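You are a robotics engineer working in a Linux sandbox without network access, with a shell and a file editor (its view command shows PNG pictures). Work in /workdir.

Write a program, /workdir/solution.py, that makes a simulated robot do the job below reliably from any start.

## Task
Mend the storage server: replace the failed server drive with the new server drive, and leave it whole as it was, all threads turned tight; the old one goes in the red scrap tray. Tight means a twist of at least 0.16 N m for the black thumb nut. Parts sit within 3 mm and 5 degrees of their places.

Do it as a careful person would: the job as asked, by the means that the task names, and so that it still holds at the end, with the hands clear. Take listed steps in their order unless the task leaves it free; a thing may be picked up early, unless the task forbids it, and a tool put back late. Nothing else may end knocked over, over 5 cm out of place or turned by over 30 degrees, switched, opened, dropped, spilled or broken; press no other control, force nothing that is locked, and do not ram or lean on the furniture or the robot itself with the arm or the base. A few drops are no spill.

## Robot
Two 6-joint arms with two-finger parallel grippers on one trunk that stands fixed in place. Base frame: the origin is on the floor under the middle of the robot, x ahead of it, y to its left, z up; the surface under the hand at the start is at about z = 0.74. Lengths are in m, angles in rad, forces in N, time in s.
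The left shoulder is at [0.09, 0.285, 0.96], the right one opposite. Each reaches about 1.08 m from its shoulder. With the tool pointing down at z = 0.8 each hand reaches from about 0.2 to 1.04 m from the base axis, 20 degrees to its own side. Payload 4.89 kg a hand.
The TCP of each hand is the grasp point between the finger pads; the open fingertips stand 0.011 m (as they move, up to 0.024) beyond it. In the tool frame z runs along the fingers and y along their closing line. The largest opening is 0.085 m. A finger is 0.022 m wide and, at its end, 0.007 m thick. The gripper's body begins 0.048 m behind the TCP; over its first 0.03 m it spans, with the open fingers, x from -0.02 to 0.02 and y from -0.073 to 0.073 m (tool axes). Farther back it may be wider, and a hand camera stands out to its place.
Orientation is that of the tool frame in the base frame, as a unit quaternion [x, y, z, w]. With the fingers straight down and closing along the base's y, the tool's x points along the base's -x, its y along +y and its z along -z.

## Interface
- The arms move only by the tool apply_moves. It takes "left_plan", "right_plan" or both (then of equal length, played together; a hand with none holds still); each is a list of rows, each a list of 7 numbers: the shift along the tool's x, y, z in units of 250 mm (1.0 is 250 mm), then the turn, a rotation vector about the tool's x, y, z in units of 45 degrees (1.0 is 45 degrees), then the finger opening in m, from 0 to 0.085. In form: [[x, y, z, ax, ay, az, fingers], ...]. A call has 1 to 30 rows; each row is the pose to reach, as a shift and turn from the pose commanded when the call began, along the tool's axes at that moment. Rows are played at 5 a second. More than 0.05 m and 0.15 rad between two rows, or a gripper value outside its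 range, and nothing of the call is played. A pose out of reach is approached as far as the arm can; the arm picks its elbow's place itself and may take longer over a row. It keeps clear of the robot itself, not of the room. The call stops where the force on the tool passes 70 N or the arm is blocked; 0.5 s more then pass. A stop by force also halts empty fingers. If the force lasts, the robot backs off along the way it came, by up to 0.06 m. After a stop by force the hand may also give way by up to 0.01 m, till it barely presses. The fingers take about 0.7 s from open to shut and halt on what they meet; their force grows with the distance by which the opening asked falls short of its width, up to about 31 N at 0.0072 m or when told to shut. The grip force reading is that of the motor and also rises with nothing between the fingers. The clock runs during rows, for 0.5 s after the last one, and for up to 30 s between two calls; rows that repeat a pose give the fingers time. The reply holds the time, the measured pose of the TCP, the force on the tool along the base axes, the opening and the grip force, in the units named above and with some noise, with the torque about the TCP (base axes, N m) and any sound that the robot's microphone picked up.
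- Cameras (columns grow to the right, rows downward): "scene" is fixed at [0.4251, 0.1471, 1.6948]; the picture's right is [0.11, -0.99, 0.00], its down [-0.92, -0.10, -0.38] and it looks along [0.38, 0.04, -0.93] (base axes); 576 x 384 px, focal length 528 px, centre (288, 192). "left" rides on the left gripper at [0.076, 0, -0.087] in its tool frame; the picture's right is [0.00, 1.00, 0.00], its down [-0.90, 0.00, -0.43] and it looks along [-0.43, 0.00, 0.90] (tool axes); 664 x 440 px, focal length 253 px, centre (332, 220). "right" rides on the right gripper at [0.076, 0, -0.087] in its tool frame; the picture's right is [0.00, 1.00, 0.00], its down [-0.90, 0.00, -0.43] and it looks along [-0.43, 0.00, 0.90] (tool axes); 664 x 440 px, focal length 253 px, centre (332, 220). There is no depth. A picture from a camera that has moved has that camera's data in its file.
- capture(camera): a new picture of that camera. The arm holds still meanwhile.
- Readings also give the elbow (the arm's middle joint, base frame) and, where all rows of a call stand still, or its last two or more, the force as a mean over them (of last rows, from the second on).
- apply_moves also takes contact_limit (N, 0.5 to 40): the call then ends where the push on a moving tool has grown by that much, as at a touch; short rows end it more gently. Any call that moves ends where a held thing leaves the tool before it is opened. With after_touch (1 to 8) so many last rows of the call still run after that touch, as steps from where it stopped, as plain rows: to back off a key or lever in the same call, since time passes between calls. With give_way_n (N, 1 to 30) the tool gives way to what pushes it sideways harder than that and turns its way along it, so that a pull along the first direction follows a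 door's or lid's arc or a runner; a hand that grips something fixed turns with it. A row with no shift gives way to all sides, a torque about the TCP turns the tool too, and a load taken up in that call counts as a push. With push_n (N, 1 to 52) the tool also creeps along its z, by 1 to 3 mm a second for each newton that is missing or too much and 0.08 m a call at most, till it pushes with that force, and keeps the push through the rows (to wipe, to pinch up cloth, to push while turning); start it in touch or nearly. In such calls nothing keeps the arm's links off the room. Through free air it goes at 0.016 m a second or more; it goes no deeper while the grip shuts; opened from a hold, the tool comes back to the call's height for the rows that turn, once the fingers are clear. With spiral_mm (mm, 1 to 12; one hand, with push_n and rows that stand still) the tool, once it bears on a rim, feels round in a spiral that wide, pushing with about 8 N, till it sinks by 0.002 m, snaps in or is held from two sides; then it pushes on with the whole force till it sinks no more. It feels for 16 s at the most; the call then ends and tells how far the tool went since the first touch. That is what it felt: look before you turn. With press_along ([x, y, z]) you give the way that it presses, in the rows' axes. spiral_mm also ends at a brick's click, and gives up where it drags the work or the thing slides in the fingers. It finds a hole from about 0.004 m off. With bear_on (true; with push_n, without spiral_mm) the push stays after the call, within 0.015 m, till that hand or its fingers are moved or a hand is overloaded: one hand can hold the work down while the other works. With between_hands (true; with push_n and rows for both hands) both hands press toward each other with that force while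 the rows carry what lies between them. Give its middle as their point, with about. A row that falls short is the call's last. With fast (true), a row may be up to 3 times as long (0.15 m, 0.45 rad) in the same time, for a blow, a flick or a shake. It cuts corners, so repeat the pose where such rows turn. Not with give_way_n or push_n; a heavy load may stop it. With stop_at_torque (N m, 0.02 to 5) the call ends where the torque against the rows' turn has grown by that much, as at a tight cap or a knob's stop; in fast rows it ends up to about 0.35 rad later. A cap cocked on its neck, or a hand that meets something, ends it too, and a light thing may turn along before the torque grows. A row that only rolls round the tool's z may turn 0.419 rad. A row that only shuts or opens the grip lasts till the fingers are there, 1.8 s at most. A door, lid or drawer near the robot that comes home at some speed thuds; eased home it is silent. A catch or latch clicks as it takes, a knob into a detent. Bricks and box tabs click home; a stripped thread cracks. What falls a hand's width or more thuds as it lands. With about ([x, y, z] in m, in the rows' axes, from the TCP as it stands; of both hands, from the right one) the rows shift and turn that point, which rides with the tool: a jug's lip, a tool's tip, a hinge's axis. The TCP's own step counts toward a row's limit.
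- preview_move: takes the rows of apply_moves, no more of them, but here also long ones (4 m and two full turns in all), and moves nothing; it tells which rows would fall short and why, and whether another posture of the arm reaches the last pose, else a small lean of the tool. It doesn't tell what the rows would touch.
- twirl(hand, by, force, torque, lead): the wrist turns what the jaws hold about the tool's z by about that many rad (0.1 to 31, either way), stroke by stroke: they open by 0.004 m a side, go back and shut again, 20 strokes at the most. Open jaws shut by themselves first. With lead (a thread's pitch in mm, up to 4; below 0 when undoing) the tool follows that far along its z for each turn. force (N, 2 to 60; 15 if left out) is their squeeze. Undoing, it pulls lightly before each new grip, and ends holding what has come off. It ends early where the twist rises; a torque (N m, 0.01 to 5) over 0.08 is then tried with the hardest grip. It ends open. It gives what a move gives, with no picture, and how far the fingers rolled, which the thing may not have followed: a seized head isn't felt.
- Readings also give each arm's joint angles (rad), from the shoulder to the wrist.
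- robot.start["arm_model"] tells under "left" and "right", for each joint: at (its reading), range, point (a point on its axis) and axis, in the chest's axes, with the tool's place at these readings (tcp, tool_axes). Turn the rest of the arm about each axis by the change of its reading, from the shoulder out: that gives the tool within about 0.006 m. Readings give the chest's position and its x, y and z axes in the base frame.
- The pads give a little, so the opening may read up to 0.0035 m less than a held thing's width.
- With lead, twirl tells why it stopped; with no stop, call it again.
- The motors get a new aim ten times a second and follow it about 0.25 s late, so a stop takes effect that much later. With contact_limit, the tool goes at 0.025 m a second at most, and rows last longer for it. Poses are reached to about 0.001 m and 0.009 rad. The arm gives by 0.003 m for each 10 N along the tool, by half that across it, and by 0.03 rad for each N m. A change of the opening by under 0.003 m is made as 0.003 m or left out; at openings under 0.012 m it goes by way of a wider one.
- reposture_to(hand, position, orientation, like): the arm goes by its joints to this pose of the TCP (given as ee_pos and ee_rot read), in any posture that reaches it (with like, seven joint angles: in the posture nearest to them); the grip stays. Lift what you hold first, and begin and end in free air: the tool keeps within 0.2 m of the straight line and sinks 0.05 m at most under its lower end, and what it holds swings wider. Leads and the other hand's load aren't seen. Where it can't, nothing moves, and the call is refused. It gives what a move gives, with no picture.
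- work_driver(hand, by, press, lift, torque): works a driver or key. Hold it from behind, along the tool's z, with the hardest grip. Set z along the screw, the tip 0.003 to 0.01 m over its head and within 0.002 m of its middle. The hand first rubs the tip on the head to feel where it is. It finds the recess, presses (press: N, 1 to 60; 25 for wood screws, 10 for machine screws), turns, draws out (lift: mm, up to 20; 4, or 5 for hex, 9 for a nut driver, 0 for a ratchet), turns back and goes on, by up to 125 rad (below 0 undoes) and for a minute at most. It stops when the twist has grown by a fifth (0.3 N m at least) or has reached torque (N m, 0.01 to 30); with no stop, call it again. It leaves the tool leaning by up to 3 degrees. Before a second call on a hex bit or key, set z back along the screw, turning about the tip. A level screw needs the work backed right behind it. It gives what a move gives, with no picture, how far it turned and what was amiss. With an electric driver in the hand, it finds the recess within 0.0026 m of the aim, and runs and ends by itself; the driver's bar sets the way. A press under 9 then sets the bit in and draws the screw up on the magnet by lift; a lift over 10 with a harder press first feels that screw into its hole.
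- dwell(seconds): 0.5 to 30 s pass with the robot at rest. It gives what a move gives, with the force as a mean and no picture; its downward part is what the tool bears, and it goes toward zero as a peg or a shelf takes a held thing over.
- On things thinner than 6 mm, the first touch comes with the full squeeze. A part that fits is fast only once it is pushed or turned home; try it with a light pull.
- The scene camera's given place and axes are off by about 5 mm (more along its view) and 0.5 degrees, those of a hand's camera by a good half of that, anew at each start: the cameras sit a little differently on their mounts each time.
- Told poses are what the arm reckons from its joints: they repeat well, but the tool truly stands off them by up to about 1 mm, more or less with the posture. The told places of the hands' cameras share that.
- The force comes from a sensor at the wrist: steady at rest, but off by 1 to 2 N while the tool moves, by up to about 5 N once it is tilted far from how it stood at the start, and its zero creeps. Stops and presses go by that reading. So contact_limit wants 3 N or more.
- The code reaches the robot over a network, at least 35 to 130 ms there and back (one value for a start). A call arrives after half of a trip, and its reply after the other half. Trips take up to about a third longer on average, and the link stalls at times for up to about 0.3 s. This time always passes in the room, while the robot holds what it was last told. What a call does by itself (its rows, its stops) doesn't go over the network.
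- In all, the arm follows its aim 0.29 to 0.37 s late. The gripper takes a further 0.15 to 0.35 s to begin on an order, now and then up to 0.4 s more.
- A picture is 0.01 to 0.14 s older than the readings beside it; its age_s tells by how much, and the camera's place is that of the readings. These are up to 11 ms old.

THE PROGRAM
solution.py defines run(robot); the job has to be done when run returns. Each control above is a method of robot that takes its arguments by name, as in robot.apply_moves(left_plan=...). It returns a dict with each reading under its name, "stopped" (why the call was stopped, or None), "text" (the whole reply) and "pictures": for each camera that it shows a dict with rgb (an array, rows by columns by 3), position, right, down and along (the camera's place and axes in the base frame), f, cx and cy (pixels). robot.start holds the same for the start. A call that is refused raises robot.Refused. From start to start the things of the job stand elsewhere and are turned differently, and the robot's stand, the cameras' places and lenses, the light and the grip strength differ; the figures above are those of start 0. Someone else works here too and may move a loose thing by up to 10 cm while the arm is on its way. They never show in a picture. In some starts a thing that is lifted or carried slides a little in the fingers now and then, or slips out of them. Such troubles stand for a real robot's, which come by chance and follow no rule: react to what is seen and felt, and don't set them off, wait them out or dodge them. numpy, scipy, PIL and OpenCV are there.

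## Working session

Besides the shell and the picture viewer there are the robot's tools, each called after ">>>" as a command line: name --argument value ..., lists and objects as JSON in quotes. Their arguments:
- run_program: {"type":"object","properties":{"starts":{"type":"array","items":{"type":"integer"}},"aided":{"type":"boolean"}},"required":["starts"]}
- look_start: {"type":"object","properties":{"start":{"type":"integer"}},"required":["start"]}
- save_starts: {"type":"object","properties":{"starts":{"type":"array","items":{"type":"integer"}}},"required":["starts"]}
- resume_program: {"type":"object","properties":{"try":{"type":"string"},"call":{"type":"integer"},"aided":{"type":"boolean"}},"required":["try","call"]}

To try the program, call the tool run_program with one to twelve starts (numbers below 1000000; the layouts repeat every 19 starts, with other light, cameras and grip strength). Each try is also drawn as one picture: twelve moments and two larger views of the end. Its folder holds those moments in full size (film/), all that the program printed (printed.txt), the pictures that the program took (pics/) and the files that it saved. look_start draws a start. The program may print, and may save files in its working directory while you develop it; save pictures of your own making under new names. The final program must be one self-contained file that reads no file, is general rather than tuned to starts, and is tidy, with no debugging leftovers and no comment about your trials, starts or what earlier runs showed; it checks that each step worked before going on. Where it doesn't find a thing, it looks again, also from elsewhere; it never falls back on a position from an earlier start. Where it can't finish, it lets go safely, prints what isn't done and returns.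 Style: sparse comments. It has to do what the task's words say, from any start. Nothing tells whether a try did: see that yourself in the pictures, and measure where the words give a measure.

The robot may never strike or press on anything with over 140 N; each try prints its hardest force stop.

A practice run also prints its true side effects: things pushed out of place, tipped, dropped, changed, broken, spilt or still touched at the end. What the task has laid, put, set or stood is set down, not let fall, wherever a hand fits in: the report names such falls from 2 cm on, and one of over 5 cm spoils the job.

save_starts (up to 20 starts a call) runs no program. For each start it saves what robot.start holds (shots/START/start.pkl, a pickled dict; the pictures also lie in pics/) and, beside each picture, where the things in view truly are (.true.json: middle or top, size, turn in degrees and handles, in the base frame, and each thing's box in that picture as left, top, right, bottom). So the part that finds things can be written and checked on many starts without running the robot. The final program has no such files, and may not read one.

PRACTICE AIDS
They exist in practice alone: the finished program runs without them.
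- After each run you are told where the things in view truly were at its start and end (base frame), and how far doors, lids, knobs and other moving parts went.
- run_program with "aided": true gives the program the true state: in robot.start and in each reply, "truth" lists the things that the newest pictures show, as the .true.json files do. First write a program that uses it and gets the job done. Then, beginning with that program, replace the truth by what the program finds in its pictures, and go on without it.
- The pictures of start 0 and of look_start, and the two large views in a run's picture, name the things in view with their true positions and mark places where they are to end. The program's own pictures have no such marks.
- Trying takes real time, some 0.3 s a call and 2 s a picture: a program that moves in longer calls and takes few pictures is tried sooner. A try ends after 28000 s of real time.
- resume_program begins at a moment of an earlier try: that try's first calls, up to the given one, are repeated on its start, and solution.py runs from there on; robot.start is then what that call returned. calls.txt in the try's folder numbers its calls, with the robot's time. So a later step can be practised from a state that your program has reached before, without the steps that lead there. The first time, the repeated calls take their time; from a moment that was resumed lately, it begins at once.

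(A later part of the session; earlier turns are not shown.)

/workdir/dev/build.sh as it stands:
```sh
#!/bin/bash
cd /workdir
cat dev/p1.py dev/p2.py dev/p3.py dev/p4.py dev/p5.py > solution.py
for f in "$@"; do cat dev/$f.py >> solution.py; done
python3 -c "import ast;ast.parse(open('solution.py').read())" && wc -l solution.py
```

```bash
cd /workdir; cat dev/p4.py
```

```text
SHUT, WIDE = 0.0, 0.085
SAFE, CLEAR, HIGH = BENCH + 0.19, BENCH + 0.146, BENCH + 0.27
LEANS = (0, -0.3, 0.3, -0.55, 0.55, -0.8)
SEEK = [(0, 0, 0)] + [(r * np.cos(a), r * np.sin(a), 0) for r, count in ((0.0012, 6), (0.0024, 12))
                      for a in np.linspace(0, 2 * PI, count, endpoint=False)]


class Trouble(Exception):
    """A step did not work; it may be tried again."""


class Lost(Trouble):
    """A part is not where it should be; `where` is its last known frame."""

    def __init__(self, text, where):
        super().__init__(text)
        self.where = where


def hand_spheres(pose, opening):
    """The hand as spheres: centres and radii."""
    half = opening / 2
    spheres = [(0, 0, -0.07, 0.022), (0, 0, -0.14, 0.056), (0, 0, -0.19, 0.056), (0, 0, -0.24, 0.06),
               (0.08, 0, -0.1, 0.03)]
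    spheres += [(0.044 * np.cos(a), 0.044 * np.sin(a), -0.095, 0.012) for a in np.arange(16) * PI / 8]
    for side in (-1, 1):
        spheres += [(0, side * (half + 0.002), 0.008, 0.012), (0, side * (half + 0.006), -0.015, 0.014),
                    (0, side * (half + 0.012), -0.04, 0.018), (0, side * (0.044 + half / 4), -0.065, 0.02)]
    spheres = np.array(spheres)
    return place(pose, spheres[:, :3]), spheres[:, 3]


def clearance(pose, opening, boxes):
    """Least distance between the hand and upright boxes (frame, half size, top)."""
    centres, radii = hand_spheres(pose, opening)
    least = np.inf
    for T, size, top in boxes:
        local = (centres[:, :2] - T[:2, 3]) @ frame(yaw=yaw_of(T))[:2, :2]
        beyond = np.maximum(np.column_stack([np.abs(local) - size, centres[:, 2] - top]), 0)
        least = min(least, np.min(np.linalg.norm(beyond, axis=1) - radii))
    return least


def delivering(target, held, point=(0, 0, 0)):
    """The tool pose that brings a thing, held at `held` in the tool's frame, to the target."""
    pose = target @ np.linalg.inv(held)
    pose = tool((0, 0, 0), yaw_of(pose), lean_of(pose))
    pose[:3, 3] = place(target, point) - place(pose @ held, point)
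    return pose


def fingertips(pose):
    """The height of the fingers' lowest corner."""
    return place(pose, [(x, 0, finger_tip(SHUT)) for x in (-0.011, 0.011)])[:, 2].min()


def righting(held):
    """The tool's pose over the origin at which a held nut comes down most nearly upright."""
    pose = min((tool((0, 0, 0), 0, lean) for lean in LEANS), key=lambda T: tilt_of(T @ held) + 0.3 * abs(lean_of(T)))
    nut = pose @ held
    return frame((*-place(nut, KNURL)[:2], -min(underside(nut), fingertips(pose)))) @ pose


def pinches(nut):
    """Tool poses that pinch a lying nut, with the tilt that each has to leave in it."""
    count = 4 if 0.1 < tilt_of(nut) < 3 else 12
    for yaw in yaw_of(nut) + np.arange(count) * 2 * PI / count:
        for lean in LEANS:
            pose = tool(place(nut, KNURL), yaw, lean) @ frame((-0.007 * lean, 0, -0.0185))
            pose = raised(pose, max(0, underside(nut) + 0.002 - fingertips(pose)))
            held = np.linalg.inv(pose) @ nut
            yield pose, tilt_of(righting(held) @ held)


class Arm:
    def __init__(self, robot, hand):
        self.robot, self.hand = robot, hand
        self.side = 1 if hand == 'left' else -1
        self.shoulder = np.array([0.06, 0.42 * self.side, 0.96])
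        self.rest = tool((0.45, 0.47 * self.side, 1.1))
        self.mount = np.zeros(6)
        self.opening, self.heard = WIDE, ''
        self.load = self.held = self.gauge = None
        self.read(robot.start)

    def read(self, reply):
        self.pose = frame(reply[self.hand + '_ee_pos'])
        self.pose[:3, :3] = Rotation.from_quat(reply[self.hand + '_ee_rot']).as_matrix()
        self.aim = self.pose
        self.width = reply[self.hand + '_gripper_width']
        self.squeeze = reply[self.hand + '_grip_force']
        self.heard += ' '.join(line for line in reply.get('text', '').splitlines() if line.startswith('heard'))
        stopped = reply.get('stopped') or ''
        if self.load and (self.width < 0.5 * self.gauge or 'left the tool' in stopped):
            part, self.load = self.load, None
            raise Lost(f'the {part.name} slipped out of the fingers', self.pose @ self.held)
        return stopped

    @property
    def height(self):
        return self.pose[2, 3]

    def wrist(self, pose):
        """The wrist's place seen from the shoulder, and the azimuth of the arm's plane."""
        v = pose[:3, 3] - 0.242 * pose[:3, 2] - self.shoulder
        return v, np.arctan2(v[1], v[0]) + self.side * np.arcsin(0.134 / max(np.hypot(v[0], v[1]), 0.14))

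    def yaw(self, pose):
        azimuth = self.wrist(pose)[1]
        return azimuth + wrap(yaw_of(pose) - azimuth)

    def slack(self, pose):
        """How much farther the arm could stretch at this pose."""
        v, azimuth = self.wrist(pose)
        normal = np.array([-np.sin(azimuth), np.cos(azimuth), 0])
        link = np.cross(pose[:3, 2], normal)
        v = v - 0.1 * link / np.linalg.norm(link)
        return 0.817 - np.linalg.norm(v - normal * (v @ normal))

    def ease(self, poses):
        if any(abs(self.yaw(pose) - self.wrist(pose)[1]) > 2.93 for pose in poses):
            return -1.0
        return min(self.slack(pose) for pose in poses)

    def within(self, pose):
        """The pose, drawn towards the shoulder as far as reach demands."""
        pose = pose.copy()
        while self.slack(pose) < 0.006 and gap(pose, frame(self.shoulder)) > 0.3:
            pose[:2, 3] += 0.002 * (self.shoulder[:2] - pose[:2, 3]) / gap(pose, frame(self.shoulder))
        return pose

    def play(self, poses, **options):
        rows = []
        for pose in poses:
            step = untwist(np.linalg.inv(self.aim) @ pose)
            rows.append([float(v) for v in (*step[:3] / 0.25, *step[3:] / (PI / 4), self.opening)])
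        stopped = self.read(self.robot.apply_moves(**{self.hand + '_plan': rows}, **options))
        # Rows count from the commanded pose, of which the reading is only a rough measure.
        error = untwist(np.linalg.inv(poses[-1]) @ self.pose)
        if not stopped and 'push_n' not in options and np.linalg.norm(error[:3]) < 0.003:
            self.aim = poses[-1] @ twist(0.3 * error)
        return stopped

    def line(self, target, step):
        start = np.r_[self.aim[:3, 3], self.yaw(self.aim), lean_of(self.aim)]
        change = np.r_[target[:3, 3], self.yaw(target), lean_of(target)] - start
        count = int(np.ceil(max(np.linalg.norm(change[:3]) / step, np.linalg.norm(change[3:]) / 0.13, 1)))
        return [tool(v[:3], *v[3:]) for v in start + change * np.arange(1, count + 1)[:, None] / count]

    def move(self, target, step=0.04, limit=None, loose=False):
        """Goes straight to the target, or as straight as reach allows if loose; returns whether a touch ended it."""
        options = {'contact_limit': limit} if limit else {}
        short = 0
        while short < 3:
            poses = [self.within(pose) if loose else pose for pose in self.line(target, step)]
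            last = len(poses) <= 22
            stopped = self.play(poses[:22] + poses[-1:] * (2 if last and not limit else 0), **options)
            if limit and 'as much as was asked' in stopped:
                return True
            if stopped:
                raise Trouble(f'the {self.hand} arm was stopped')
            if np.linalg.norm(self.pose[:3, 3] - poses[:22][-1][:3, 3]) > 0.004:
                short += 1
            elif last:
                return False
        raise Trouble(f'the {self.hand} arm fell short')

    def align(self, target):
        for _ in range(3):
            self.move(target)
            if gap(self.pose, target) < 0.0005:
                return

    def lower(self, target):
        """Goes to a pose where nothing should be in the way, feeling for what is."""
        for _ in range(2):
            if not self.move(target, 0.004, limit=5) or self.height < target[2, 3] + 0.002:
                return
            self.move(raised(self.aim, 0.004))
        raise Trouble('something is in the way')

    def touch(self, target, beyond=0.008):
        """Goes down slowly till it bears; returns how far above the target that was."""
        if not self.move(raised(target, -beyond), 0.0015, limit=4):
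            return -np.inf
        return self.height - target[2, 3]

    def seek(self, target, lift, tolerance, beyond):
        """Lowers the load to the target, trying round about it for as long as it catches higher up."""
        for offset in SEEK:
            pose = frame(offset) @ target
            self.align(raised(pose, lift))
            above = self.touch(pose, beyond)
            if above < tolerance:
                return above
            lift = above + 0.004
            self.move(raised(self.aim, 0.004))
        raise Trouble(f'the {self.load.name} does not go into its place')

    def cruising(self, pose):
        """The height at which the hand and its load clear everything on the bench."""
        if not self.load:
            return SAFE
        return max(SAFE, CLEAR + pose[2, 3] - corners(pose @ self.held, self.load)[:, 2].min())

    def rise(self, height=0.0):
        height = max(height, self.cruising(self.aim))
        if self.height < height - 0.003:
            self.move(at_height(self.aim, height), 0.02, loose=True)

    def travel(self, target):
        """Goes over everything to the target, or to above it."""
        height = max(self.cruising(target), self.cruising(tool(target[:3, 3], 0, lean_of(self.aim))))
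        self.rise(height)
        self.move(at_height(target, max(height, target[2, 3])), 0.025 if self.load else 0.035, loose=True)

    def park(self):
        if gap(self.pose, self.rest) > 0.01:
            self.travel(self.rest)

    def jaws(self, opening):
        self.opening, self.load = opening, None
        self.play([self.aim] * 2)

    def release(self):
        self.jaws(min(self.width + 0.015, WIDE))

    def hold(self, part, T):
        self.load, self.held, self.gauge = part, np.linalg.inv(self.pose) @ T, self.width

    def grasp(self, part, T, width, tolerance=0.0035):
        opening = self.opening
        self.jaws(SHUT)
        if abs(self.width - width) > tolerance:
            self.jaws(opening)
            raise Trouble(f'the fingers missed the {part.name}')
        self.hold(part, T)

    def twirl(self, by, **options):
        """Turns a nut along its thread; returns why that stopped and how far the fingers rolled."""
        reply = self.robot.twirl(hand=self.hand, by=by, force=30, lead=float(np.sign(by)) * PITCH * 1000, **options)
        stopped = self.read(reply)
        self.opening = SHUT if self.squeeze > 5 else self.width
        return stopped, abs(np.sum(reply.get('fingers rolled', 0.0)))

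    def look(self, at_load=False):
        picture = self.robot.capture(camera=self.hand)['pictures'][self.hand]
        view = View(picture, self.mount, self.pose, self.width)
        if self.load and not at_load:
            view.mask(corners(self.pose @ self.held, self.load, 0.003))
        return view
```

```bash
cd /workdir; head -c 29000 dev/p5.py
```

```text
NUT_GRIP, HOOD_GRIP, DRIVE_GRIP = 0.028, 0.027, -0.004
NUT_WIDTH, HANDLE_WIDTH, DRIVE_WIDTH, DRIVE_THICKNESS = 0.0235, 0.016, 0.07, 0.0097
AJAR = 0.04
SNUG, TIGHT = 0.2, 0.24
FULL_TURNS = 2 * PI * THREAD / PITCH


def near(a, b, distance):
    return a is not None and gap(a, b) < distance and abs(wrap(yaw_of(a) - yaw_of(b))) < 10 * distance + 0.02


class Job:
    def __init__(self, robot):
        self.arms = Arm(robot, 'left'), Arm(robot, 'right')
        self.server = self.spare = self.tray = self.hood = self.floor = self.bay = self.stray = None
        self.bench = BENCH
        self.nuts, self.turned, self.blocked = {}, {}, []

    def use(self, arm):
        for other in self.arms:
            if other is not arm:
                other.park()
        return arm

    def holding(self):
        return next((arm for arm in self.arms if arm.load), None)

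    def boxes(self, besides=None):
        """What stands on the bench, as (frame, half size, top)."""
        boxes = [(self.spare, (0.037, 0.008), SPARE_TOP), (self.spare, (0.06, 0.043), 0.008),
                 (self.tray, (0.075, 0.06), TRAY_RIM)] + [(T, NUT.half, NUT_HEIGHT) for T in self.nuts.values()]
        if self.hood is None:
            boxes += [(self.server, HOOD.half, SERVER_TOP), (self.server, HANDLE.half, SERVER_TOP + HANDLE.top)]
        else:
            boxes += [(self.server, HOOD.half, SERVER_TOP - HOOD_HEIGHT), (self.server, (0.035, 0.073), SERVER_TOP),
                      (self.hood, HOOD.half, HOOD_HEIGHT), (self.hood, HANDLE.half, HOOD_HEIGHT + HANDLE.top)]
        return [(T, half, self.bench + top) for T, half, top in boxes + self.blocked
                if besides is None or gap(T, besides) > 0.02]

    def choose(self, grips, stations, opening=None, arms=None):
        """The arm and the first of the grips with which it gets to all stations with room to spare."""
        best = (-np.inf, None, None)
        for rank, grip in enumerate(grips):
            poses = [station @ grip for station in stations]
            room = 1.0 if opening is None else clearance(poses[0], opening, self.boxes(stations[0]))
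            for arm in self.arms if arms is None else arms:
                ease = arm.ease(poses)
                merit = min(ease, room, 0.02) + 0.01 * ease - 0.0005 * rank
                if merit > best[0]:
                    best = (merit, arm, grip)
        if best[0] < -0.008:
            raise Trouble('no hand gets there')
        return best[1:]

    # Finding things

    def survey(self):
        """Finds the server, the new drive, the tray and the bare bench from high up."""
        for x, y in ((0.6, 0.2), (0.7, 0.17), (0.5, 0.25), (0.7, 0.3)):
            for arm in sorted(self.arms, key=lambda a: a.height):
                arm.travel(tool((x, y * arm.side, 1.15)))
            views = [arm.look() for arm in self.arms]
            middle = np.array([0.72, 0, self.bench])
            servers, spares, trays = [], [], []
            for view in views:
                for _, T in search(view, HOOD_PATTERN, middle + SERVER_TOP * UP, 0.32, ALL_YAWS, 0.003, 2):
                    fitted, share = fit([view], HOOD_EDGES, T, FREE)
                    servers.append((share, frame((*fitted[:2, 3], T[2, 3]), yaw_of(fitted))))
                spares += holders(view, middle + SPARE_TOP * UP, 0.35, ALL_YAWS)
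                trays += search(view, TRAY_PATTERN, middle + TRAY_RIM * UP, 0.35, ALL_YAWS, 0.004)
            for name, found, least in (('server', servers, 0.62), ('spare', spares, 0.55), ('tray', trays, 0.75)):
                score, T = max(found, key=lambda m: m[0], default=(0, None))
                known = getattr(self, name)
                if score > least:
                    setattr(self, name, T if known is None else like(T, known))
            if all(T is not None for T in (self.server, self.spare, self.tray)):
                self.floor = Floor(views, np.r_[self.server[:2, 3], self.bench])
                return
        raise Trouble('the server, the new drive or the tray is not to be seen')

    def calibrate_camera(self, arm):
        self.use(arm)
        views = []
        for x, y, z, yaw, lean in ((-0.04, 0, 0.14, 0, 0), (0, -0.04, 0.075, -1.4, 0), (0.02, 0, 0.075, 0, 0),
                                   (0, 0.04, 0.075, 1.4, 0), (0, 0, 0.085, 0, 0.4)):
            arm.travel(tool(self.server[:3, 3] + (x, y, z), yaw, lean))
            views.append(arm.look())
        hood = calibrate(views, self.server, arm.mount, self.server[2, 3])
        if hood is None:
            self.survey()
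            raise Trouble('the views of the hood disagree')
        self.server = hood
        self.bench = hood[2, 3] - SERVER_TOP

    def look_around(self, arm, see, guess):
        for x, y, yaw in ((0, 0, 0), (-0.03, 0.1, 0.5), (-0.03, -0.1, -0.5), (0.08, 0, 0), (-0.12, 0, 0)):
            arm.travel(tool((guess[0, 3] + x, guess[1, 3] + y, HIGH), yaw))
            found = see(arm.look(), guess)
            if found is not None:
                return found
        raise Trouble('it is not to be seen')

    def sight(self, arm, see, guess, stance):
        """Hovers at stance(thing) until the thing is seen where it was expected."""
        for _ in range(5):
            self.use(arm).travel(stance(guess))
            found = see(arm.look(), guess)
            if near(found, guess, 0.01):
                return found
            guess = self.look_around(arm, see, guess) if found is None else found
        raise Trouble('it does not keep still')

    def approach(self, see, guess, plan, opening):
        """Puts open fingers round a thing. plan(thing) gives the arm and the tool's pose in the thing's frame."""
        for _ in range(5):
            arm, grip = plan(guess)
            arm.opening = opening
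            found = self.sight(arm, see, guess, lambda T: raised(T @ grip, 0.04))
            if near(found, guess, 0.02):
                if arm.height > (found @ grip)[2, 3] + 0.06:
                    arm.lower(raised(found @ grip, 0.035))
                    arm.move(arm.aim)
                    guess, found = found, see(arm.look(), found)
                if near(found, guess, 0.02):
                    arm.move(arm.within(raised(found @ grip, 0.035)))
                    arm.lower(found @ grip)
                    return arm, found
            guess = guess if found is None else found
        raise Trouble('it does not keep still')

    # Places for what is taken off

    def hood_place(self):
        yaws = yaw_of(self.server) + np.radians([0, 15, -15, 30, -30, 45, -45, 60, -60, 75, -75, 90, -90])
        for spot in self.floor.places(self.boxes(), HOOD.half, yaws, 0.03, self.server[:3, 3]):
            spot = raised(spot, HOOD_HEIGHT)
            try:
                self.hood_grip(spot, self.server)
            except Trouble:
                continue
            return spot
        raise Trouble('there is no room for the hood')

    def hood_grip(self, *stations):
        grips = [tool(UP * HOOD_GRIP, side * PI / 2, lean) for lean in (0, 0.25) for side in (-1, 1)]
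        if yaw_of(self.server) < 0:
            grips = [frame(yaw=PI) @ grip for grip in grips]
        lifted = [at_height(T, CLEAR + HOOD_HEIGHT) for T in stations]
        return self.choose(grips, list(stations) + lifted, AJAR)

    def nut_place(self, arm, grip):
        """A frame on the bench where this arm, with this grip on a nut, has room."""
        boxes = self.boxes()
        if self.bay is None:
            boxes.append((self.hood_place(), HOOD.half, self.bench))
        grips = [grip, tool(grip[:3, 3] * (-1, 1, 1), 0, -lean_of(grip))]
        for spot in self.floor.places(boxes, (0, 0), [0], 0.05, arm.pose[:3, 3]):
            for yaw in (0, 0.5, -0.5, 1.0, -1.0, 1.5, -1.5):
                poses = [spot @ frame(yaw=yaw) @ grip for grip in grips]
                if (arm.ease(poses + [at_height(poses[0], SAFE)]) > 0.02
                        and all(clearance(pose, AJAR, boxes) > 0.012 for pose in poses)):
                    return spot @ frame(yaw=yaw)
        raise Trouble('there is no room for the nut')

    def set_down(self, arm, pose, opening=AJAR):
        arm.travel(pose)
        try:
            arm.lower(raised(pose, 0.018))
            if not -0.008 < arm.touch(pose, 0.01) < 0.016:
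                raise Trouble('the bench is not where it should be')
        except Trouble:
            if arm.load:
                self.blocked.append((pose, (0.02, 0.02), 0.03))
            raise
        arm.jaws(opening)

    # The nuts

    def stud_grip(self, server, stud, arms=None):
        grips = [tool((0, stud, NUT_GRIP), yaw - yaw_of(server)) for yaw in (0, 0.8, -0.8)]
        return self.choose(grips, [server, raised(server, 0.03)], arms=arms)

    def reach_stud(self, stud):
        """Puts open fingers round the nut on this stud."""
        def see(view, guess):
            server = see_server(view, guess)
            if near(server, guess, 0.01) and stud_is_bare(view, server, stud):
                raise Lost('the nut is not on its stud', server @ frame((0, stud, 0)))
            return server
        arm, self.server = self.approach(see, self.server, lambda T: self.stud_grip(T, stud), AJAR)
        return arm

    def unscrew(self, arm):
        # After a first stroke of full length, no swing back can leave the nut tighter than it was.
        arm.move(tool(arm.aim[:3, 3], arm.wrist(arm.aim)[1] - 0.6))
        for _ in range(6):
            stopped, _ = arm.twirl(-31)
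            if stopped:
                break
        if 'come off' not in stopped:
            raise Trouble('the nut does not come off')
        nut = frame(arm.pose[:3, 3] - NUT_GRIP * UP)
        if abs(arm.width - NUT_WIDTH) > 0.004:
            raise Lost('the nut is not in the fingers', nut)
        arm.hold(NUT, nut)
        if arm.move(raised(arm.aim, 0.012), 0.002, limit=6):
            arm.jaws(AJAR)
            raise Trouble('the nut is still on its thread')
        return arm

    def put_nut(self, arm):
        grip = righting(arm.held)
        spot = self.nut_place(arm, grip)
        self.set_down(arm, spot @ grip)
        self.stray = spot
        arm.move(raised(arm.aim, 0.04), 0.01)

    def stand_nut(self, arm, stud):
        self.put_nut(arm)
        nut = see_nut(arm.look(), self.stray)
        if nut is None:
            raise Trouble('the nut does not stand upright')
        self.nuts[stud], self.stray = nut, None

    def look_about(self, centre):
        """Views of a spot from four sides."""
        arm = self.use(max(self.arms, key=lambda a: a.slack(tool((*centre, SAFE)))))
        arm.opening = WIDE
        views = []
        for x, y, yaw in ((0, -0.05, 1.5), (-0.05, 0, 0), (0.07, 0, 0), (0, 0.05, -1.5)):
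            arm.travel(tool((*centre + (x, y), SAFE), yaw))
            views.append(arm.look())
        return views

    def spot_nut(self, centre, stud):
        """A loose nut near the centre, on the bench or on the hood."""
        views = self.look_about(centre)
        known = [*self.nuts.values(), self.server @ frame((0, -stud, 0))]
        solids = [corners(T, NUT, 0.002) for T in known] + [corners(self.server, HANDLE, 0.002)]
        found = []
        for on_hood in (True, False):
            views = [view.without(solids if on_hood else [corners(self.server, SERVER, 0.002)]) for view in views]
            for point in dark_spots(views, np.r_[centre, self.bench + SERVER_TOP * on_hood]):
                if covers(self.server, HOOD.half, point) == on_hood:
                    likeness, nut = nut_posture(views, point)
                    plain = self.floor.is_bare(point) or covers(self.server, np.add(HOOD.half, 0.06), point)
                    if likeness > (0.55 if plain else 0.72):
                        found.append((likeness - gap(nut, self.stray), nut))
        return max(found, key=lambda m: m[0], default=(0, None))[1]

    def find_nut(self, stud):
        around = place(self.server, [(-0.11, 0, 0), (0.09, 0, 0), (0, 0.16, 0), (0, -0.16, 0)])
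        for centre in [self.stray[:2, 3], *around[:, :2]]:
            nut = self.spot_nut(centre, stud)
            if nut is not None and np.linalg.norm(nut[:2, 3] - centre) > 0.04:
                nut = self.spot_nut(nut[:2, 3], stud)
            if nut is not None:
                return nut
        raise Trouble('the nut is not to be seen')

    def pinch_nut(self, nut):
        boxes = [box for box in self.boxes() if not covers(*box[:2], nut[:3, 3])]

        def merit(arm, pose, tilt):
            room = min(arm.ease([pose, at_height(pose, SAFE)]), clearance(pose, AJAR, boxes), 0.006)
            return 500 * room - tilt - 0.2 * abs(lean_of(pose)) + 0.05 * (pose[0, 2] + np.cos(yaw_of(pose)))
        arm, pose, _ = max(((arm, *pinch) for pinch in pinches(nut) for arm in self.arms), key=lambda c: merit(*c))
        self.use(arm).opening = AJAR
        arm.travel(pose)
        arm.lower(raised(pose, 0.02))
        if arm.touch(pose, 0.0) > 0:
            arm.move(raised(arm.aim, 0.002))
        arm.grasp(NUT, nut, 0.021, 0.006)
        return not arm.move(raised(arm.aim, 0.012), 0.002, limit=6)

    def recover_nut(self, stud):
        """Finds a nut that has got away and stands it up, by one swing of the hand after another."""
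        self.nuts.pop(stud, None)
        self.turned.pop(stud, None)
        for count in range(6):
            if not self.holding():
                nut = self.find_nut(stud)
                if count and tilt_of(nut) < 0.1 and gap(nut, self.stray) < 0.02:
                    self.nuts[stud], self.stray = frame(nut[:3, 3]), None
                    return
                if not self.pinch_nut(nut):
                    self.holding().jaws(AJAR)
                    self.unscrew(self.reach_stud(stud))
            self.put_nut(self.holding())
        raise Trouble('the nut does not stand up')

    def nut_off(self, stud):
        if self.stray is not None:
            self.recover_nut(stud)
        else:
            self.stand_nut(self.holding() or self.unscrew(self.reach_stud(stud)), stud)

    def pick_nut(self, stud):
        def see(view, guess):
            nut = see_nut(view, guess)
            if nut is None:
                raise Lost('the nut is not where it was put', guess)
            return nut
        seat = frame(place(self.server, (0, stud, 0.03)))
        grips = [tool(UP * NUT_GRIP, yaw) for yaw in (0, 0.5, -0.5, 1.0, -1.0, 1.5, -1.5)]
        arm, nut = self.approach(see, self.nuts[stud], lambda T: self.choose(grips, [T, seat], AJAR), AJAR)
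        arm.grasp(NUT, nut, NUT_WIDTH)
        del self.nuts[stud]
        return arm

    def seat_nut(self, arm, stud):
        grip = self.stud_grip(self.server, stud, [arm])[1]
        self.server = self.sight(arm, see_server, self.server, lambda T: raised(T @ grip, 0.045))
        # A touch on the plain sheet beside the stud tells how deep the nut sits in the fingers.
        beside = self.server @ frame((-0.03, -0.06 * stud, 0)) @ grip
        arm.move(raised(beside, 0.03))
        arm.lower(raised(beside, 0.014))
        depth = NUT_GRIP + arm.touch(beside)
        if abs(depth - NUT_GRIP) > 0.012:
            raise Trouble('the hood is not where it should be')
        arm.move(raised(arm.aim, 0.022), 0.01)
        arm.move(raised(self.server @ grip, depth - 0.006))
        view = arm.look(at_load=True)
        guess = frame(arm.pose[:3, 3] - depth * UP, yaw_of(arm.pose))
        nut = held_nut(view, guess)
        view.mask(corners(guess, NUT, 0.003))
        server = see_server(view, self.server)
        if not near(server, self.server, 0.003):
            raise Trouble('the server has moved')
        try:
            if nut is None:
                raise Trouble('the nut sits askew in the fingers')
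            arm.hold(NUT, nut)
            seat = frame(place(server, (0, stud, THREAD)), yaw_of(nut))
            if arm.seek(delivering(seat, arm.held), 0.01, 0.0013, 0.004) < -0.003:
                raise Trouble('the nut has missed the stud')
        except Trouble:
            if arm.load:
                self.stand_nut(arm, stud)
            raise
        arm.jaws(AJAR)
        arm.move(at_height(arm.aim, seat[2, 3] + NUT_GRIP))
        self.turned[stud] = 0.0
        return arm

    def nut_on(self, stud):
        if self.stray is not None:
            self.recover_nut(stud)
        if stud in self.turned:
            arm = self.reach_stud(stud)
        else:
            arm = self.seat_nut(self.holding() or self.pick_nut(stud), stud)
        stopped = ''
        while not stopped and self.turned[stud] < 1.4 * FULL_TURNS:
            stopped, rolled = arm.twirl(31, torque=SNUG)
            self.turned[stud] += max(rolled, 1.0)
        if stopped and 'rose to the torque' not in stopped:
            raise Trouble('turning the nut was cut short')
        if not stopped or self.turned[stud] < 0.8 * FULL_TURNS:
            arm = self.unscrew(self.reach_stud(stud))
            del self.turned[stud]
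            self.stand_nut(arm, stud)
            raise Trouble('the nut did not run down its thread')
        arm.twirl(1, torque=TIGHT)
        arm.jaws(AJAR)

    # The hood

    def see_loose_hood(self, view, guess):
        """The hood, be it on the bench, in its place or askew on the server."""
        for height in (guess[2, 3], self.bench + HOOD_HEIGHT, *self.server[2, 3] + np.array([0, 0.01, 0.02, 0.04])):
            hood = see_hood(view, at_height(guess, height))
            if hood is not None:
                return hood
        return None

    def pick_hood(self, destination):
        guess = self.server if self.hood is None else self.hood
        if self.stray is not None:
            arm = self.hood_grip(frame(self.stray[:3, 3], yaw_of(self.stray)))[0]
            guess = self.look_around(self.use(arm), self.see_loose_hood, at_height(self.stray, guess[2, 3]))
        arm, hood = self.approach(self.see_loose_hood, guess, lambda T: self.hood_grip(T, destination), AJAR)
        arm.grasp(HOOD, hood, HANDLE_WIDTH)
        self.stray = None
        if arm.move(raised(arm.aim, 0.02), 0.002, limit=12):
            arm.jaws(AJAR)
            raise Lost('the hood sticks', hood)
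        return arm

    def hood_off(self):
        if not self.holding() and self.stray is None:
            self.survey()
        spot = self.hood_place()
        arm = self.holding() or self.pick_hood(spot)
        self.set_down(arm, delivering(spot, arm.held))
        self.hood = spot

    def hood_on(self):
        arm = self.holding() or self.pick_hood(self.server)
        aside = frame((-0.13, 0, 0))
        self.server = self.sight(arm, see_case, self.server, lambda T: delivering(T @ aside, arm.held))
        arm.travel(delivering(self.server, arm.held))
        for height in (0.045, 0.02):
            hood = see_hood(arm.look(at_load=True), arm.pose @ arm.held, (0.003, 0.01, 0.01, 0.1, 0.01, 0.01))
            if hood is None:
                raise Trouble('the hood in the hand is not to be seen')
            arm.hold(HOOD, hood)
            pose = delivering(self.server, arm.held)
            arm.move(arm.within(at_height(pose, arm.height)))
            arm.lower(raised(pose, height))
            arm.align(raised(pose, height))
        if arm.seek(pose, 0.016, 0.005, 0.008) < -0.006:
            raise Trouble('the hood has missed the server')
        arm.jaws(AJAR)
        self.stray = self.server
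        arm.travel(pose)
        hood = see_hood(arm.look(), self.server)
        if not near(hood, self.server, 0.004) or hood[2, 3] > self.server[2, 3] + 0.0025 or tilt_of(hood) > 0.02:
            raise Trouble('the hood is not seated')
        self.hood = self.stray = None

    # The drives

    def inspect_bays(self, bays=BAYS):
        """The colour of the strip in each bay, or None."""
        arm, grip = self.choose([tool(UP * 0.07, 0, 0.2)], [self.server])
        arm.opening = WIDE
        self.server = self.sight(arm, lambda view, T: see_case(view, T, bays), self.server, lambda T: T @ grip)
        view = arm.look()
        return {bay: strip_colour(view, self.server @ frame((0, bay, BAY_TOP))) for bay in BAYS}

    def find_failed_drive(self):
        failed = [bay for bay, colour in self.inspect_bays().items() if colour == 'red']
        if len(failed) != 1:
            raise Trouble('no single drive is marked red')
        self.bay = failed[0]

    def other_bays(self):
        return [bay for bay in BAYS if bay != self.bay]

    def laying(self, tray, arms=None):
        """The arm, and the tool's pose when the failed drive has been laid flat in the tray."""
        grips = []
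        for skew in (0, 0.12, -0.12):
            for turn, lean in ((0, 0.5), (PI, -0.5)):
                for heading in (0, PI):
                    pinch = frame((0, 0, TRAY_FLOOR - TRAY_RIM + 0.016), heading) @ frame((-0.037, 0, 0), skew)
                    grips.append(pinch @ tool((0, 0, 0), turn, lean) @ frame((0, 0, -0.009)))
        return self.choose(grips, [tray, raised(tray, 0.1)], 0.08, arms)

    def pull_drive(self):
        def plan(server):
            arms = []
            for arm in self.arms:
                try:
                    arms.append(self.laying(self.tray, [arm])[0])
                except Trouble:
                    pass
            grips = [tool((0, self.bay, BAY_TOP + DRIVE_GRIP), side * PI / 2) for side in (-1, 1)]
            return self.choose(grips[::-1] if yaw_of(server) < 0 else grips, [server, raised(server, 0.09)], arms=arms)
        arm, self.server = self.approach(see_case, self.server, plan, WIDE)
        arm.grasp(FAILED, self.server @ frame((0, self.bay, BAY_TOP)), DRIVE_WIDTH)
        arm.move(raised(arm.aim, 0.012), 0.001)
        arm.move(raised(arm.aim, 0.065), 0.01)
        return arm

    def lay_drive(self, arm):
        """Stands the hanging drive on the tray's floor and lets it down flat about its lower end."""
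        end = self.tray @ self.laying(self.tray, [arm])[1]
        ahead = end[:3, 2] * (1, 1, 0) / np.linalg.norm(end[:2, 2])
        floor = self.bench + TRAY_FLOOR
        length = DRIVE_LENGTH - 0.013
        tip = place(end, (0, 0, 0.009)) + length * ahead

        def pivoted(angle):
            pinch = tip - length * np.cos(angle) * ahead
            pinch[2] = floor + length * np.sin(angle) + 0.005 * np.cos(angle)
            return frame(pinch - place(end, (0, 0, 0.009))) @ end
        steep = PI / 2 - abs(lean_of(end))
        arm.travel(pivoted(steep))
        arm.lower(raised(pivoted(steep), 0.025))
        if not tray_is_there(arm.look(), self.tray):
            raise Trouble('the tray has moved')
        above = arm.touch(pivoted(steep), 0.012)
        if not -0.01 < above < 0.022:
            raise Trouble('the floor of the tray is not where it should be')
        length += above / np.sin(steep)
        arm.play([pivoted(angle) for angle in np.linspace(steep, np.arcsin(0.01 / length), 24)])
        arm.jaws(0.08)

    def sight_tray(self, arm):
        self.tray = self.sight(arm, see_tray, self.tray, lambda T: tool(T[:3, 3] + (0.04, 0, 0)))

    def is_scrapped(self, arm):
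        self.sight_tray(arm)
        return not tray_is_empty(arm.look(), self.tray)

    def drive_out(self):
        if self.stray is not None and not self.holding():
            if self.is_scrapped(self.laying(self.tray)[0]):
                self.stray = None
                return
            if self.inspect_bays(self.other_bays())[self.bay] != 'red':
                raise Trouble('the failed drive is lost')
        arm = self.holding() or self.pull_drive()
        self.sight_tray(arm)
        self.lay_drive(arm)
        self.stray = self.tray
        if not self.is_scrapped(arm):
            raise Trouble('the failed drive is not seen in the tray')
        self.stray = None

    def pick_spare(self, slot):
        def plan(spare):
            grips = [tool(UP * 0.002, 0, lean) for lean in (0.2, 0.3, 0.4, 0.5, 0.6, 0)]
            return self.choose(grips, [spare, raised(spare, 0.05), slot, raised(slot, 0.08)], 0.03)
        arm, self.spare = self.approach(see_spare, self.spare, plan, 0.03)
        arm.grasp(SPARE, self.spare, DRIVE_THICKNESS)
        self.stray = None
        arm.move(raised(arm.aim, 0.05), 0.008)
        return arm

    def measure_drive(self, arm, stance):
        """Finds how the drive hangs in the fingers, against the bench beside the server."""
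        for offset in ((-0.11, 0, 0), (-0.14, 0.04, 0), (-0.08, 0.12, 0)):
            arm.travel(stance(self.server @ frame(offset)))
            drive = held_drive(arm.look(at_load=True), arm.pose @ arm.held)
            if drive is not None:
                return arm.hold(SPARE, drive)
        raise Trouble('the drive in the hand is not to be seen')

    def drive_in(self):
        slot = frame((0, self.bay, BAY_TOP))
        arm = self.holding() or self.pick_spare(self.server @ slot)

        def over(server):
            return delivering(server @ slot, arm.held, (0, 0, -DRIVE_LENGTH))

        def see(view, guess):
            return see_case(view, guess, self.other_bays())
        self.measure_drive(arm, over)
        self.server = self.sight(arm, see, self.server, over)
        arm.move(arm.within(at_height(over(self.server), arm.height)))
        arm.move(arm.within(raised(over(self.server), 0.11)), 0.01)
        arm.lower(raised(over(self.server), 0.078))
        arm.move(arm.aim)
        server = see(arm.look(), self.server)
        if not near(server, self.server, 0.004):
            raise Trouble('the server has moved')
        self.server, pose = server, over(server)
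        arm.heard = ''
        arm.seek(raised(pose, 0.03), 0.042, 0.01, 0.0)
        arm.touch(at_height(arm.aim, pose[2, 3] + 0.006), 0.0)
        for force in (20, 35):
            arm.play([arm.aim] * 15, push_n=force, press_along=[float(v) for v in -arm.pose[2, :3]])
            if 'snap' in arm.heard or abs(arm.height - pose[2, 3]) < 0.0015:
                return arm.jaws(0.02)
        raise Trouble('the drive is not home')

    def check_drives(self):
        if set(self.inspect_bays().values()) != {'green'}:
            raise Trouble('not every bay shows a sound drive')

    # The job

    def steps(self):
        return [('finding the parts', self.survey),
                *((f'checking the {arm.hand} camera', partial(self.calibrate_camera, arm)) for arm in self.arms),
                ('finding free bench', self.survey),
                *((f'taking off nut {k}', partial(self.nut_off, stud)) for k, stud in enumerate(STUDS, 1)),
                ('taking off the hood', self.hood_off),
                ('finding the failed drive', self.find_failed_drive),
                ('scrapping the failed drive', self.drive_out),
                ('fitting the new drive', self.drive_in),
                ('checking the drives', self.check_drives),
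                ('putting on the hood', self.hood_on),
                *((f'tightening nut {k}', partial(self.nut_on, stud)) for k, stud in enumerate(STUDS, 1))]

    def back_off(self):
        for arm in self.arms:
            if not arm.load and arm.opening == SHUT:
                arm.release()
            arm.rise()

    def attempt(self, name, step, tries=5):
        for _ in range(tries):
            try:
                self.back_off()
                step()
                return True
            except Exception as trouble:
                print(f'{name}: {trouble}')
                if isinstance(trouble, Lost):
                    self.stray = trouble.where
        return False

    def put_away(self):
        arm = self.holding()
        if arm.load is NUT:
            self.put_nut(arm)
        elif arm.load is FAILED:
            self.lay_drive(arm)
        else:
            self.set_down(arm, delivering(self.hood_place() if arm.load is HOOD else self.spare, arm.held))

    def withdraw(self):
        for arm in self.arms:
            if arm.load:
                arm.touch(at_height(arm.aim, self.bench + NUT_GRIP))
                arm.release()
            arm.park()


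def run(robot):
    job = Job(robot)
    steps = job.steps()
    while steps and job.attempt(*steps[0]):
        del steps[0]
    if job.holding():
        job.attempt('setting down the load', job.put_away, 1)
    job.attempt('drawing back', job.withdraw)
    print('Not done: ' + ', '.join(name for name, _ in steps) if steps else 'The server is mended.')
```

```bash
cd /workdir; tail -c +29001 dev/p5.py
```

```text
(no output)
```

```bash
cd /workdir; ls; ls runs 2>/dev/null | tail -5; cat dev/sub.py dev/resume.py dev/dbg.py; cat dev/x.py; cat dev/v.py
```

```text
dev
pics
runs
shots
solution.py
start0
tmp
023_start3
023_start4
023_start5
023_start7
023_start9
def sub(f,a,b,n=1):
    f='/workdir/dev/'+f+'.py'; s=open(f).read(); assert s.count(a)>=1,(f,a); open(f,'w').write(s.replace(a,b) if n==0 else s.replace(a,b,n))
def cut(f,a,b,new):
    f='/workdir/dev/'+f+'.py'; s=open(f).read(); i=s.index(a); j=s.index(b,i) if b else len(s); open(f,'w').write(s[:i]+new+s[j:])
import sys,pickle,zlib,base64,subprocess
run,step=sys.argv[1],int(sys.argv[2])
calls,st=pickle.load(open(f'/workdir/runs/{run}/state{step}.pkl','rb'))
open('/workdir/dev/state.py','w').write("\n_S.update({'from': %d, 'calls': %d, 'state': %r})\n"%(step,calls-2,base64.b64encode(zlib.compress(pickle.dumps(st)))))
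subprocess.run(['/workdir/dev/build.sh','dbg','state']+sys.argv[3:]); print('call',calls)


# ---------------------------------------------------------------- development logging
import pickle as _pk, sys as _sys
np.set_printoptions(precision=1, suppress=True, linewidth=200)
_S = dict(t=0, truth={}, n=0, calls=-2, step=0)
_LOG = open('log.txt', 'w')
def _p(*a):
    print('%4d %4.0f' % (_S['calls'], _S['t']), *a, file=_LOG, flush=True)
def _f(T):
    if T is None: return 'None'
    return '(%.1f %.1f %.1f | %.1f)' % (*(T[:3, 3] * 1000), np.degrees(yaw_of(T)))
_read = Arm.read
def _read2(self, reply):
    _S['t'] = reply.get('time', 0); _S['calls'] += 1
    try:
        return _read(self, reply)
    finally:
        extra = [l[:150] for l in reply.get('text', '').split('\n') if not l.startswith(('left', 'right', 'chest', 'time')) and l.strip()]
        extra = [l for l in extra if not l.startswith(('stops so far', 'strokes'))]
        extra = ['touch' if 'as much as was asked' in l else l for l in extra]
        tr = [t for t in reply.get('truth', []) if 'centre' in t and any(k in t['name'] for k in ('hood', 'drive', 'black')) and 'holder' not in t['name']]
        if tr and self.squeeze > 5:
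            t = min(tr, key=lambda t: np.linalg.norm(t['centre'] - place(self.pose, (0, 0, 0.03))))
            extra.insert(0, 'HELD %s %s tilt %s' % (t['name'][-5:], np.round(place(np.linalg.inv(self.pose), t['centre']) * 1000), t.get('tilt')))
        fr = _sys._getframe(1); names = []
        while fr and len(names) < 3:
            if fr.f_code.co_name not in ('play', '<lambda>') and not fr.f_code.co_name.startswith('_'): names.append(fr.f_code.co_name)
            fr = fr.f_back
        _p(self.hand[0], '<'.join(names), _f(self.pose), 'ln %.0f' % np.degrees(lean_of(self.pose)), 'F', np.array(reply[self.hand + '_contact_force']), 'w %.1f g %.0f' % (self.width * 1000, self.squeeze), *(extra if _S['calls'] > 0 else []))
Arm.read = _read2
class _Eye:
    def __init__(self, robot): self.robot = robot
    def capture(self, camera):
        self.r = self.robot.capture(camera=camera); return self.r
_look0 = Arm.look
def _look(self, **k):
    robot = self.robot; self.robot = eye = _Eye(robot)
    try: view = _look0(self, **k)
    finally: self.robot = robot
    r = eye.r; _S['calls'] += 1; _S['n'] += 1
    pic = r['pictures'][self.hand]
    _S['truth'] = r.get('truth', [])
    ok, jpg = cv2.imencode('.png', pic['rgb'])
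    _pk.dump(dict(pic={**pic, 'rgb': jpg}, hand=self.hand, pose=self.pose, w=self.width, mount=self.mount.copy(), truth=_S['truth'], call=_S['calls']), open('v%03d.pkl' % _S['n'], 'wb'))
    now = {}
    for t in _S['truth']:
        if 'centre' in t and any(k in t['name'] for k in ('server', 'black', 'scrap')) and 'leaf' not in t['name'] and not (t['name'] == 'server drive' and abs(t['centre'][2] - 0.8) < 0.0005):
            now['%s%s' % (t['name'].replace('server ', '').replace('black thumb ', '').replace('storage ', '').replace('red scrap ', '').replace(' ', '_'), '(%.0f %.0f %.0f|%.0f%s)' % (*(1000 * np.array(t['centre'])), t['yaw'] + 90, ' tilt %d' % t['tilt'] if t.get('tilt') else ''))] = 1
    _p('   LOOK v%03d' % _S['n'], ' '.join(k for k in now if k not in _S.setdefault('seen', {})))
    _S['seen'].update(now)
    return view
Arm.look = _look
def _wrap(name):
    fn = globals()[name]
    def w(*a, **k):
        r = fn(*a, **k)
        if name.startswith('held') and r is not None:
            d = np.linalg.inv(a[1]) @ r
            _p('     ', name, 'shift', d[:3, 3] * 1000, 'rot', np.degrees(Rotation.from_matrix(d[:3, :3]).as_rotvec()))
        else:
            if name == 'see_hood' and r is not None and len(a) > 2:
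                d = untwist(np.linalg.inv(a[1]) @ r); _p('      hood shift', d[:3] * 1000, np.degrees(d[3:]))
            _p('     ', name, [_f(T) for T in r] if isinstance(r, list) else _f(r), (a[2] * 1000) if name == 'calibrate' else '')
        return r
    globals()[name] = w
for _n in ('see_hood', 'see_case', 'see_spare', 'see_tray', 'see_nut', 'see_server', 'held_nut', 'held_drive', 'calibrate'):
    _wrap(_n)
_red = redness
def redness(*a):
    r = _red(*a); _p('      redness %.2f' % r); return r
_np = nut_posture
def nut_posture(views, point):
    r = _np(views, point)
    _p('      posture', point * 1000, '%.2f' % r[0], _f(r[1]), '' if r[1] is None else 'tilt %.0f' % np.degrees(tilt_of(r[1])))
    return r
_print = print
def print(*a, **k):
    if 'file' not in k: _print('=====', *a, file=_LOG, flush=True); a = ('%d@%.0f' % (_S['calls'], _S['t']),) + a
    _print(*a, **k)

_attempt = Job.attempt
def _attempt2(self, name, step, *more):
    _S['step'] += 1
    if _S['step'] < _S.get('from', 0): return True
    if _S['step'] == _S.get('from'):
        st = _pk.loads(__import__('zlib').decompress(__import__('base64').b64decode(_S['state'])))
        for a, d in zip(self.arms, st.pop('arms')): a.__dict__.update(d)
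        fl = st.pop('floor'); self.__dict__.update(st)
        if fl: self.floor = Floor([], fl[0]); self.floor.bare = fl[1]
    st = dict(self.__dict__, arms=[{k: v for k, v in a.__dict__.items() if k not in ('robot', 'load')} for a in self.arms], floor=self.floor and (self.floor.origin, self.floor.bare))
    _pk.dump((_S['calls'], st), open('state%d.pkl' % _S['step'], 'wb'))
    _print('===== step', _S['step'], name, file=_LOG, flush=True)
    def logged():
        try: step()
        except Exception as e:
            if not isinstance(e, Trouble): __import__('traceback').print_exc()
            raise
    return _attempt(self, name, logged, *more)
Job.attempt = _attempt2

def _drop(job, arm, a, b, rng):
    u = rng.uniform(-0.25, 1.1)
    if u < 0:
        arm.move(raised(arm.aim, (arm.cruising(arm.aim) - arm.height) * -u * 4), 0.02, loose=True)
    else:
        u = min(u, 1)
        arm.travel(tool(a[:3, 3] + u * (b[:3, 3] - a[:3, 3]), arm.yaw(a) + u * (arm.yaw(b) - arm.yaw(a)), lean_of(a) + u * (lean_of(b) - lean_of(a))))
    where = arm.pose @ arm.held
    print('drop', arm.load.name, '%.2f' % u, _f(where))
    arm.jaws(min(arm.width + 0.008, WIDE))
    arm.rise(1.0)
    job.look_about(where[:2, 3])
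    print([(t['name'], t['centre'], t['tilt']) for t in _S['truth'] if 'centre' in t and t['name'].endswith('server drive') and abs(t['centre'][2] - 0.8) > 0.0005])

def run(robot):
    rng = np.random.default_rng(int(robot.start['pictures']['scene']['rgb'].sum()))
    job = Job(robot)
    for s in job.steps()[:8]:
        if not job.attempt(*s): return
    job.attempt('nothing', lambda: None)
    arm = job.pull_drive()
    _drop(job, arm, arm.aim, tool(job.tray[:3, 3] + (0.04, 0, 0)), rng)
    slot = job.server @ frame((0, job.bay, BAY_TOP))
    arm = job.pick_spare(slot)
    _drop(job, arm, arm.aim, delivering(slot @ frame((-0.11 * rng.integers(2), 0, 0)), arm.held), rng)
    job.attempt('drawing back', job.withdraw)
import pickle,sys,time,glob
exec(''.join(open(f'/workdir/dev/p{i}.py').read() for i in (1,2,3,4,5)))
sys.path.insert(0,'/workdir/dev'); from mont import mont
np.set_printoptions(precision=2,suppress=True,linewidth=170)
def V(run,n):
    d=pickle.load(open(glob.glob(f'/workdir/runs/{run}/v{n:03d}.pkl')[0],'rb')); pic=dict(d['pic']); pic['rgb']=cv2.imdecode(pic['rgb'],1)
    v=View(pic,d['mount'],d['pose'],d['w']); v.truth=d['truth']; v.d=d; return v
def overlay(v,models=(),z=2,gain=1.0):
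    im=v.rgb*gain; im[v.clear<0.5]=im[v.clear<0.5]*0.7+[0,0,70]
    im=cv2.resize(np.clip(im,0,255).astype(np.uint8),None,fx=z,fy=z,interpolation=cv2.INTER_CUBIC)
    for E,T in models:
        for u in v.project(place(T,[e[0] for e in E])): cv2.circle(im,tuple(int(a) for a in np.round((u+0.5)*z-0.5)),1,(255,255,0),-1)
    return im
def f(T): return None if T is None else '(%.1f %.1f %.1f | %.1f)' % (*(T[:3, 3] * 1000), np.degrees(yaw_of(T)))
if __name__=='__main__' and len(sys.argv)>2:
    ims=[]
    for a in sys.argv[3:]:
        run,ns=a.split(':')
        ims+=[V(run,int(n)).rgb.astype(np.uint8) for n in ns.split(',')]
    mont(ims,'/workdir/tmp/a.png',int(sys.argv[1]),float(sys.argv[2]))
```

```bash
cd /workdir; ls runs/023_start3 runs/022_start68 | grep -v "pkl" ; cat runs/023_start3/printed.txt; echo; cat runs/022_start68/printed.txt; dev/L 023_start3 78 100 220 | grep -v "posture\|hood shift" | head -60
```

```text
runs/022_start68:
calls.txt
film
film.png
log.txt
pics
printed.txt
solution.py

runs/023_start3:
calls.txt
film
film.png
log.txt
pics
printed.txt
solution.py
82@536 taking off the hood: the hood slipped out of the fingers
94@561 taking off the hood: something is in the way
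106@586 taking off the hood: something is in the way
118@610 taking off the hood: something is in the way
130@636 taking off the hood: something is in the way

59@496 taking off nut 2: the nut slipped out of the fingers
212@973 taking off nut 2: the nut does not stand up
356@1424 taking off nut 2: the nut does not stand up
500@1872 taking off nut 2: the nut does not stand up
568@2080 taking off nut 2: the nut slipped out of the fingers
571@2087 Not done: taking off nut 2, taking off the hood, finding the failed drive, scrapping the failed drive, fitting the new drive, checking the drives, putting on the hood, tightening nut 1, tightening nut 2
 78 529 l move<lower<approach (660.8 7.2 884.3 | -81.9) F [0.5 0. 0.4] w 39.5 g 0
 79 530 l jaws<grasp<pick_hood (660.8 7.2 884.3 | -82.0) F [0. 0.3 0.2] w 16.1 g 36 HELD hood [ 1. 0. 40.] tilt 0
 80 533 l move<pick_hood<hood_off (661.8 7.0 903.9 | -81.9) F [ 0.6 0.2 -2.5] w 16.1 g 36 HELD hood [ 1. 0. 40.] tilt 0
 81 535 l move<rise<travel (661.4 7.1 961.7 | -81.9) F [ 0.4 0.3 -2.2] w 16.1 g 36 HELD hood [ 1. 1. 41.] tilt 0
 82 536 l move<travel<set_down (574.2 7.2 961.6 | -81.9) F [ 1. -0.1 0.1] w 0.0 g 29 HELD hood [ 1. 44. 115.] tilt 42 stopped in row 5 (left hand): the held thing left the tool; the commanded pose is now the measured one
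 83 538 l jaws<release<back_off (573.9 7.2 961.6 | -81.9) F [0.6 0.1 0.3] w 14.8 g 0
 84 541 l move<travel<look_around (574.9 7.7 1010.6 | -0.1) F [0.6 0.2 0.2] w 14.8 g 0
 85 541 LOOK v022 hood(618 13 847|3 tilt 42) failed_drive(664 -7 800|8)
 85 541 see_hood None 
 85 541 see_hood None 
 85 541 see_hood None 
 85 541 see_hood None 
 85 541 see_hood None 
 85 541 see_hood None 
 86 546 l move<travel<look_around (545.2 107.7 1010.0 | 28.6) F [ 1. -0.6 -0.1] w 14.8 g 0
 87 546 LOOK v023 
 87 546 see_hood None 
 87 546 see_hood None 
 87 546 see_hood None 
 87 546 see_hood None 
 87 546 see_hood (607.7 13.0 857.1 | 3.2) 
 88 553 l move<travel<sight (589.5 13.6 929.8 | -82.0) ln 7 F [ 0.4 0. -0.1] w 40.0 g 0
 89 553 LOOK v024 
 89 553 see_hood (607.9 13.0 856.8 | 3.0) 
 90 554 l move<approach<pick_hood (589.7 13.4 911.5 | -81.9) ln 7 F [ 1.1 -0.3 0. ] w 40.0 g 0
 91 557 l move<lower<approach (590.4 14.2 886.9 | -82.0) ln 7 F [1. 0.2 0.6] w 40.0 g 0 touch
 92 558 l move<lower<approach (589.2 13.9 891.3 | -82.0) ln 8 F [ 0.8 -0.1 0. ] w 40.0 g 0
 93 560 l move<lower<approach (590.1 14.0 887.4 | -82.0) ln 8 F [ 2.3 -0.5 0.5] w 40.0 g 1 touch
 94 561 l move<lower<approach (589.9 14.5 892.2 | -82.0) ln 8 F [ 0.9 0.1 -0.4] w 40.0 g 0
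 95 562 l move<rise<back_off (589.9 14.4 930.0 | -82.0) ln 8 F [ 0.7 -0.4 -0.2] w 40.0 g 0
 96 566 l move<travel<look_around (574.3 7.2 1010.3 | 0.3) F [ 0.5 -0.1 -0.5] w 40.0 g 0
 97 566 LOOK v025 
 97 566 see_hood None 
 97 566 see_hood None 
 97 566 see_hood None 
 97 566 see_hood None 
 97 566 see_hood None 
 97 566 see_hood None 
 98 571 l move<travel<look_around (544.5 107.0 1010.2 | 29.0) F [ 0.5 -0.2 0.2] w 40.0 g 0
 99 571 LOOK v026 
 99 571 see_hood None 
 99 571 see_hood None 
 99 571 see_hood None 
 99 571 see_hood None 
 99 571 see_hood (607.2 12.7 857.0 | 3.3) 
 100 578 l move<travel<sight (589.1 13.3 930.1 | -81.5) ln 7 F [0.8 0.2 0.3] w 40.0 g 0
```

```bash
cd /workdir; python3 dev/v.py 2 1.0 023_start3:22,23,24,25
```

```text
(no output)
```

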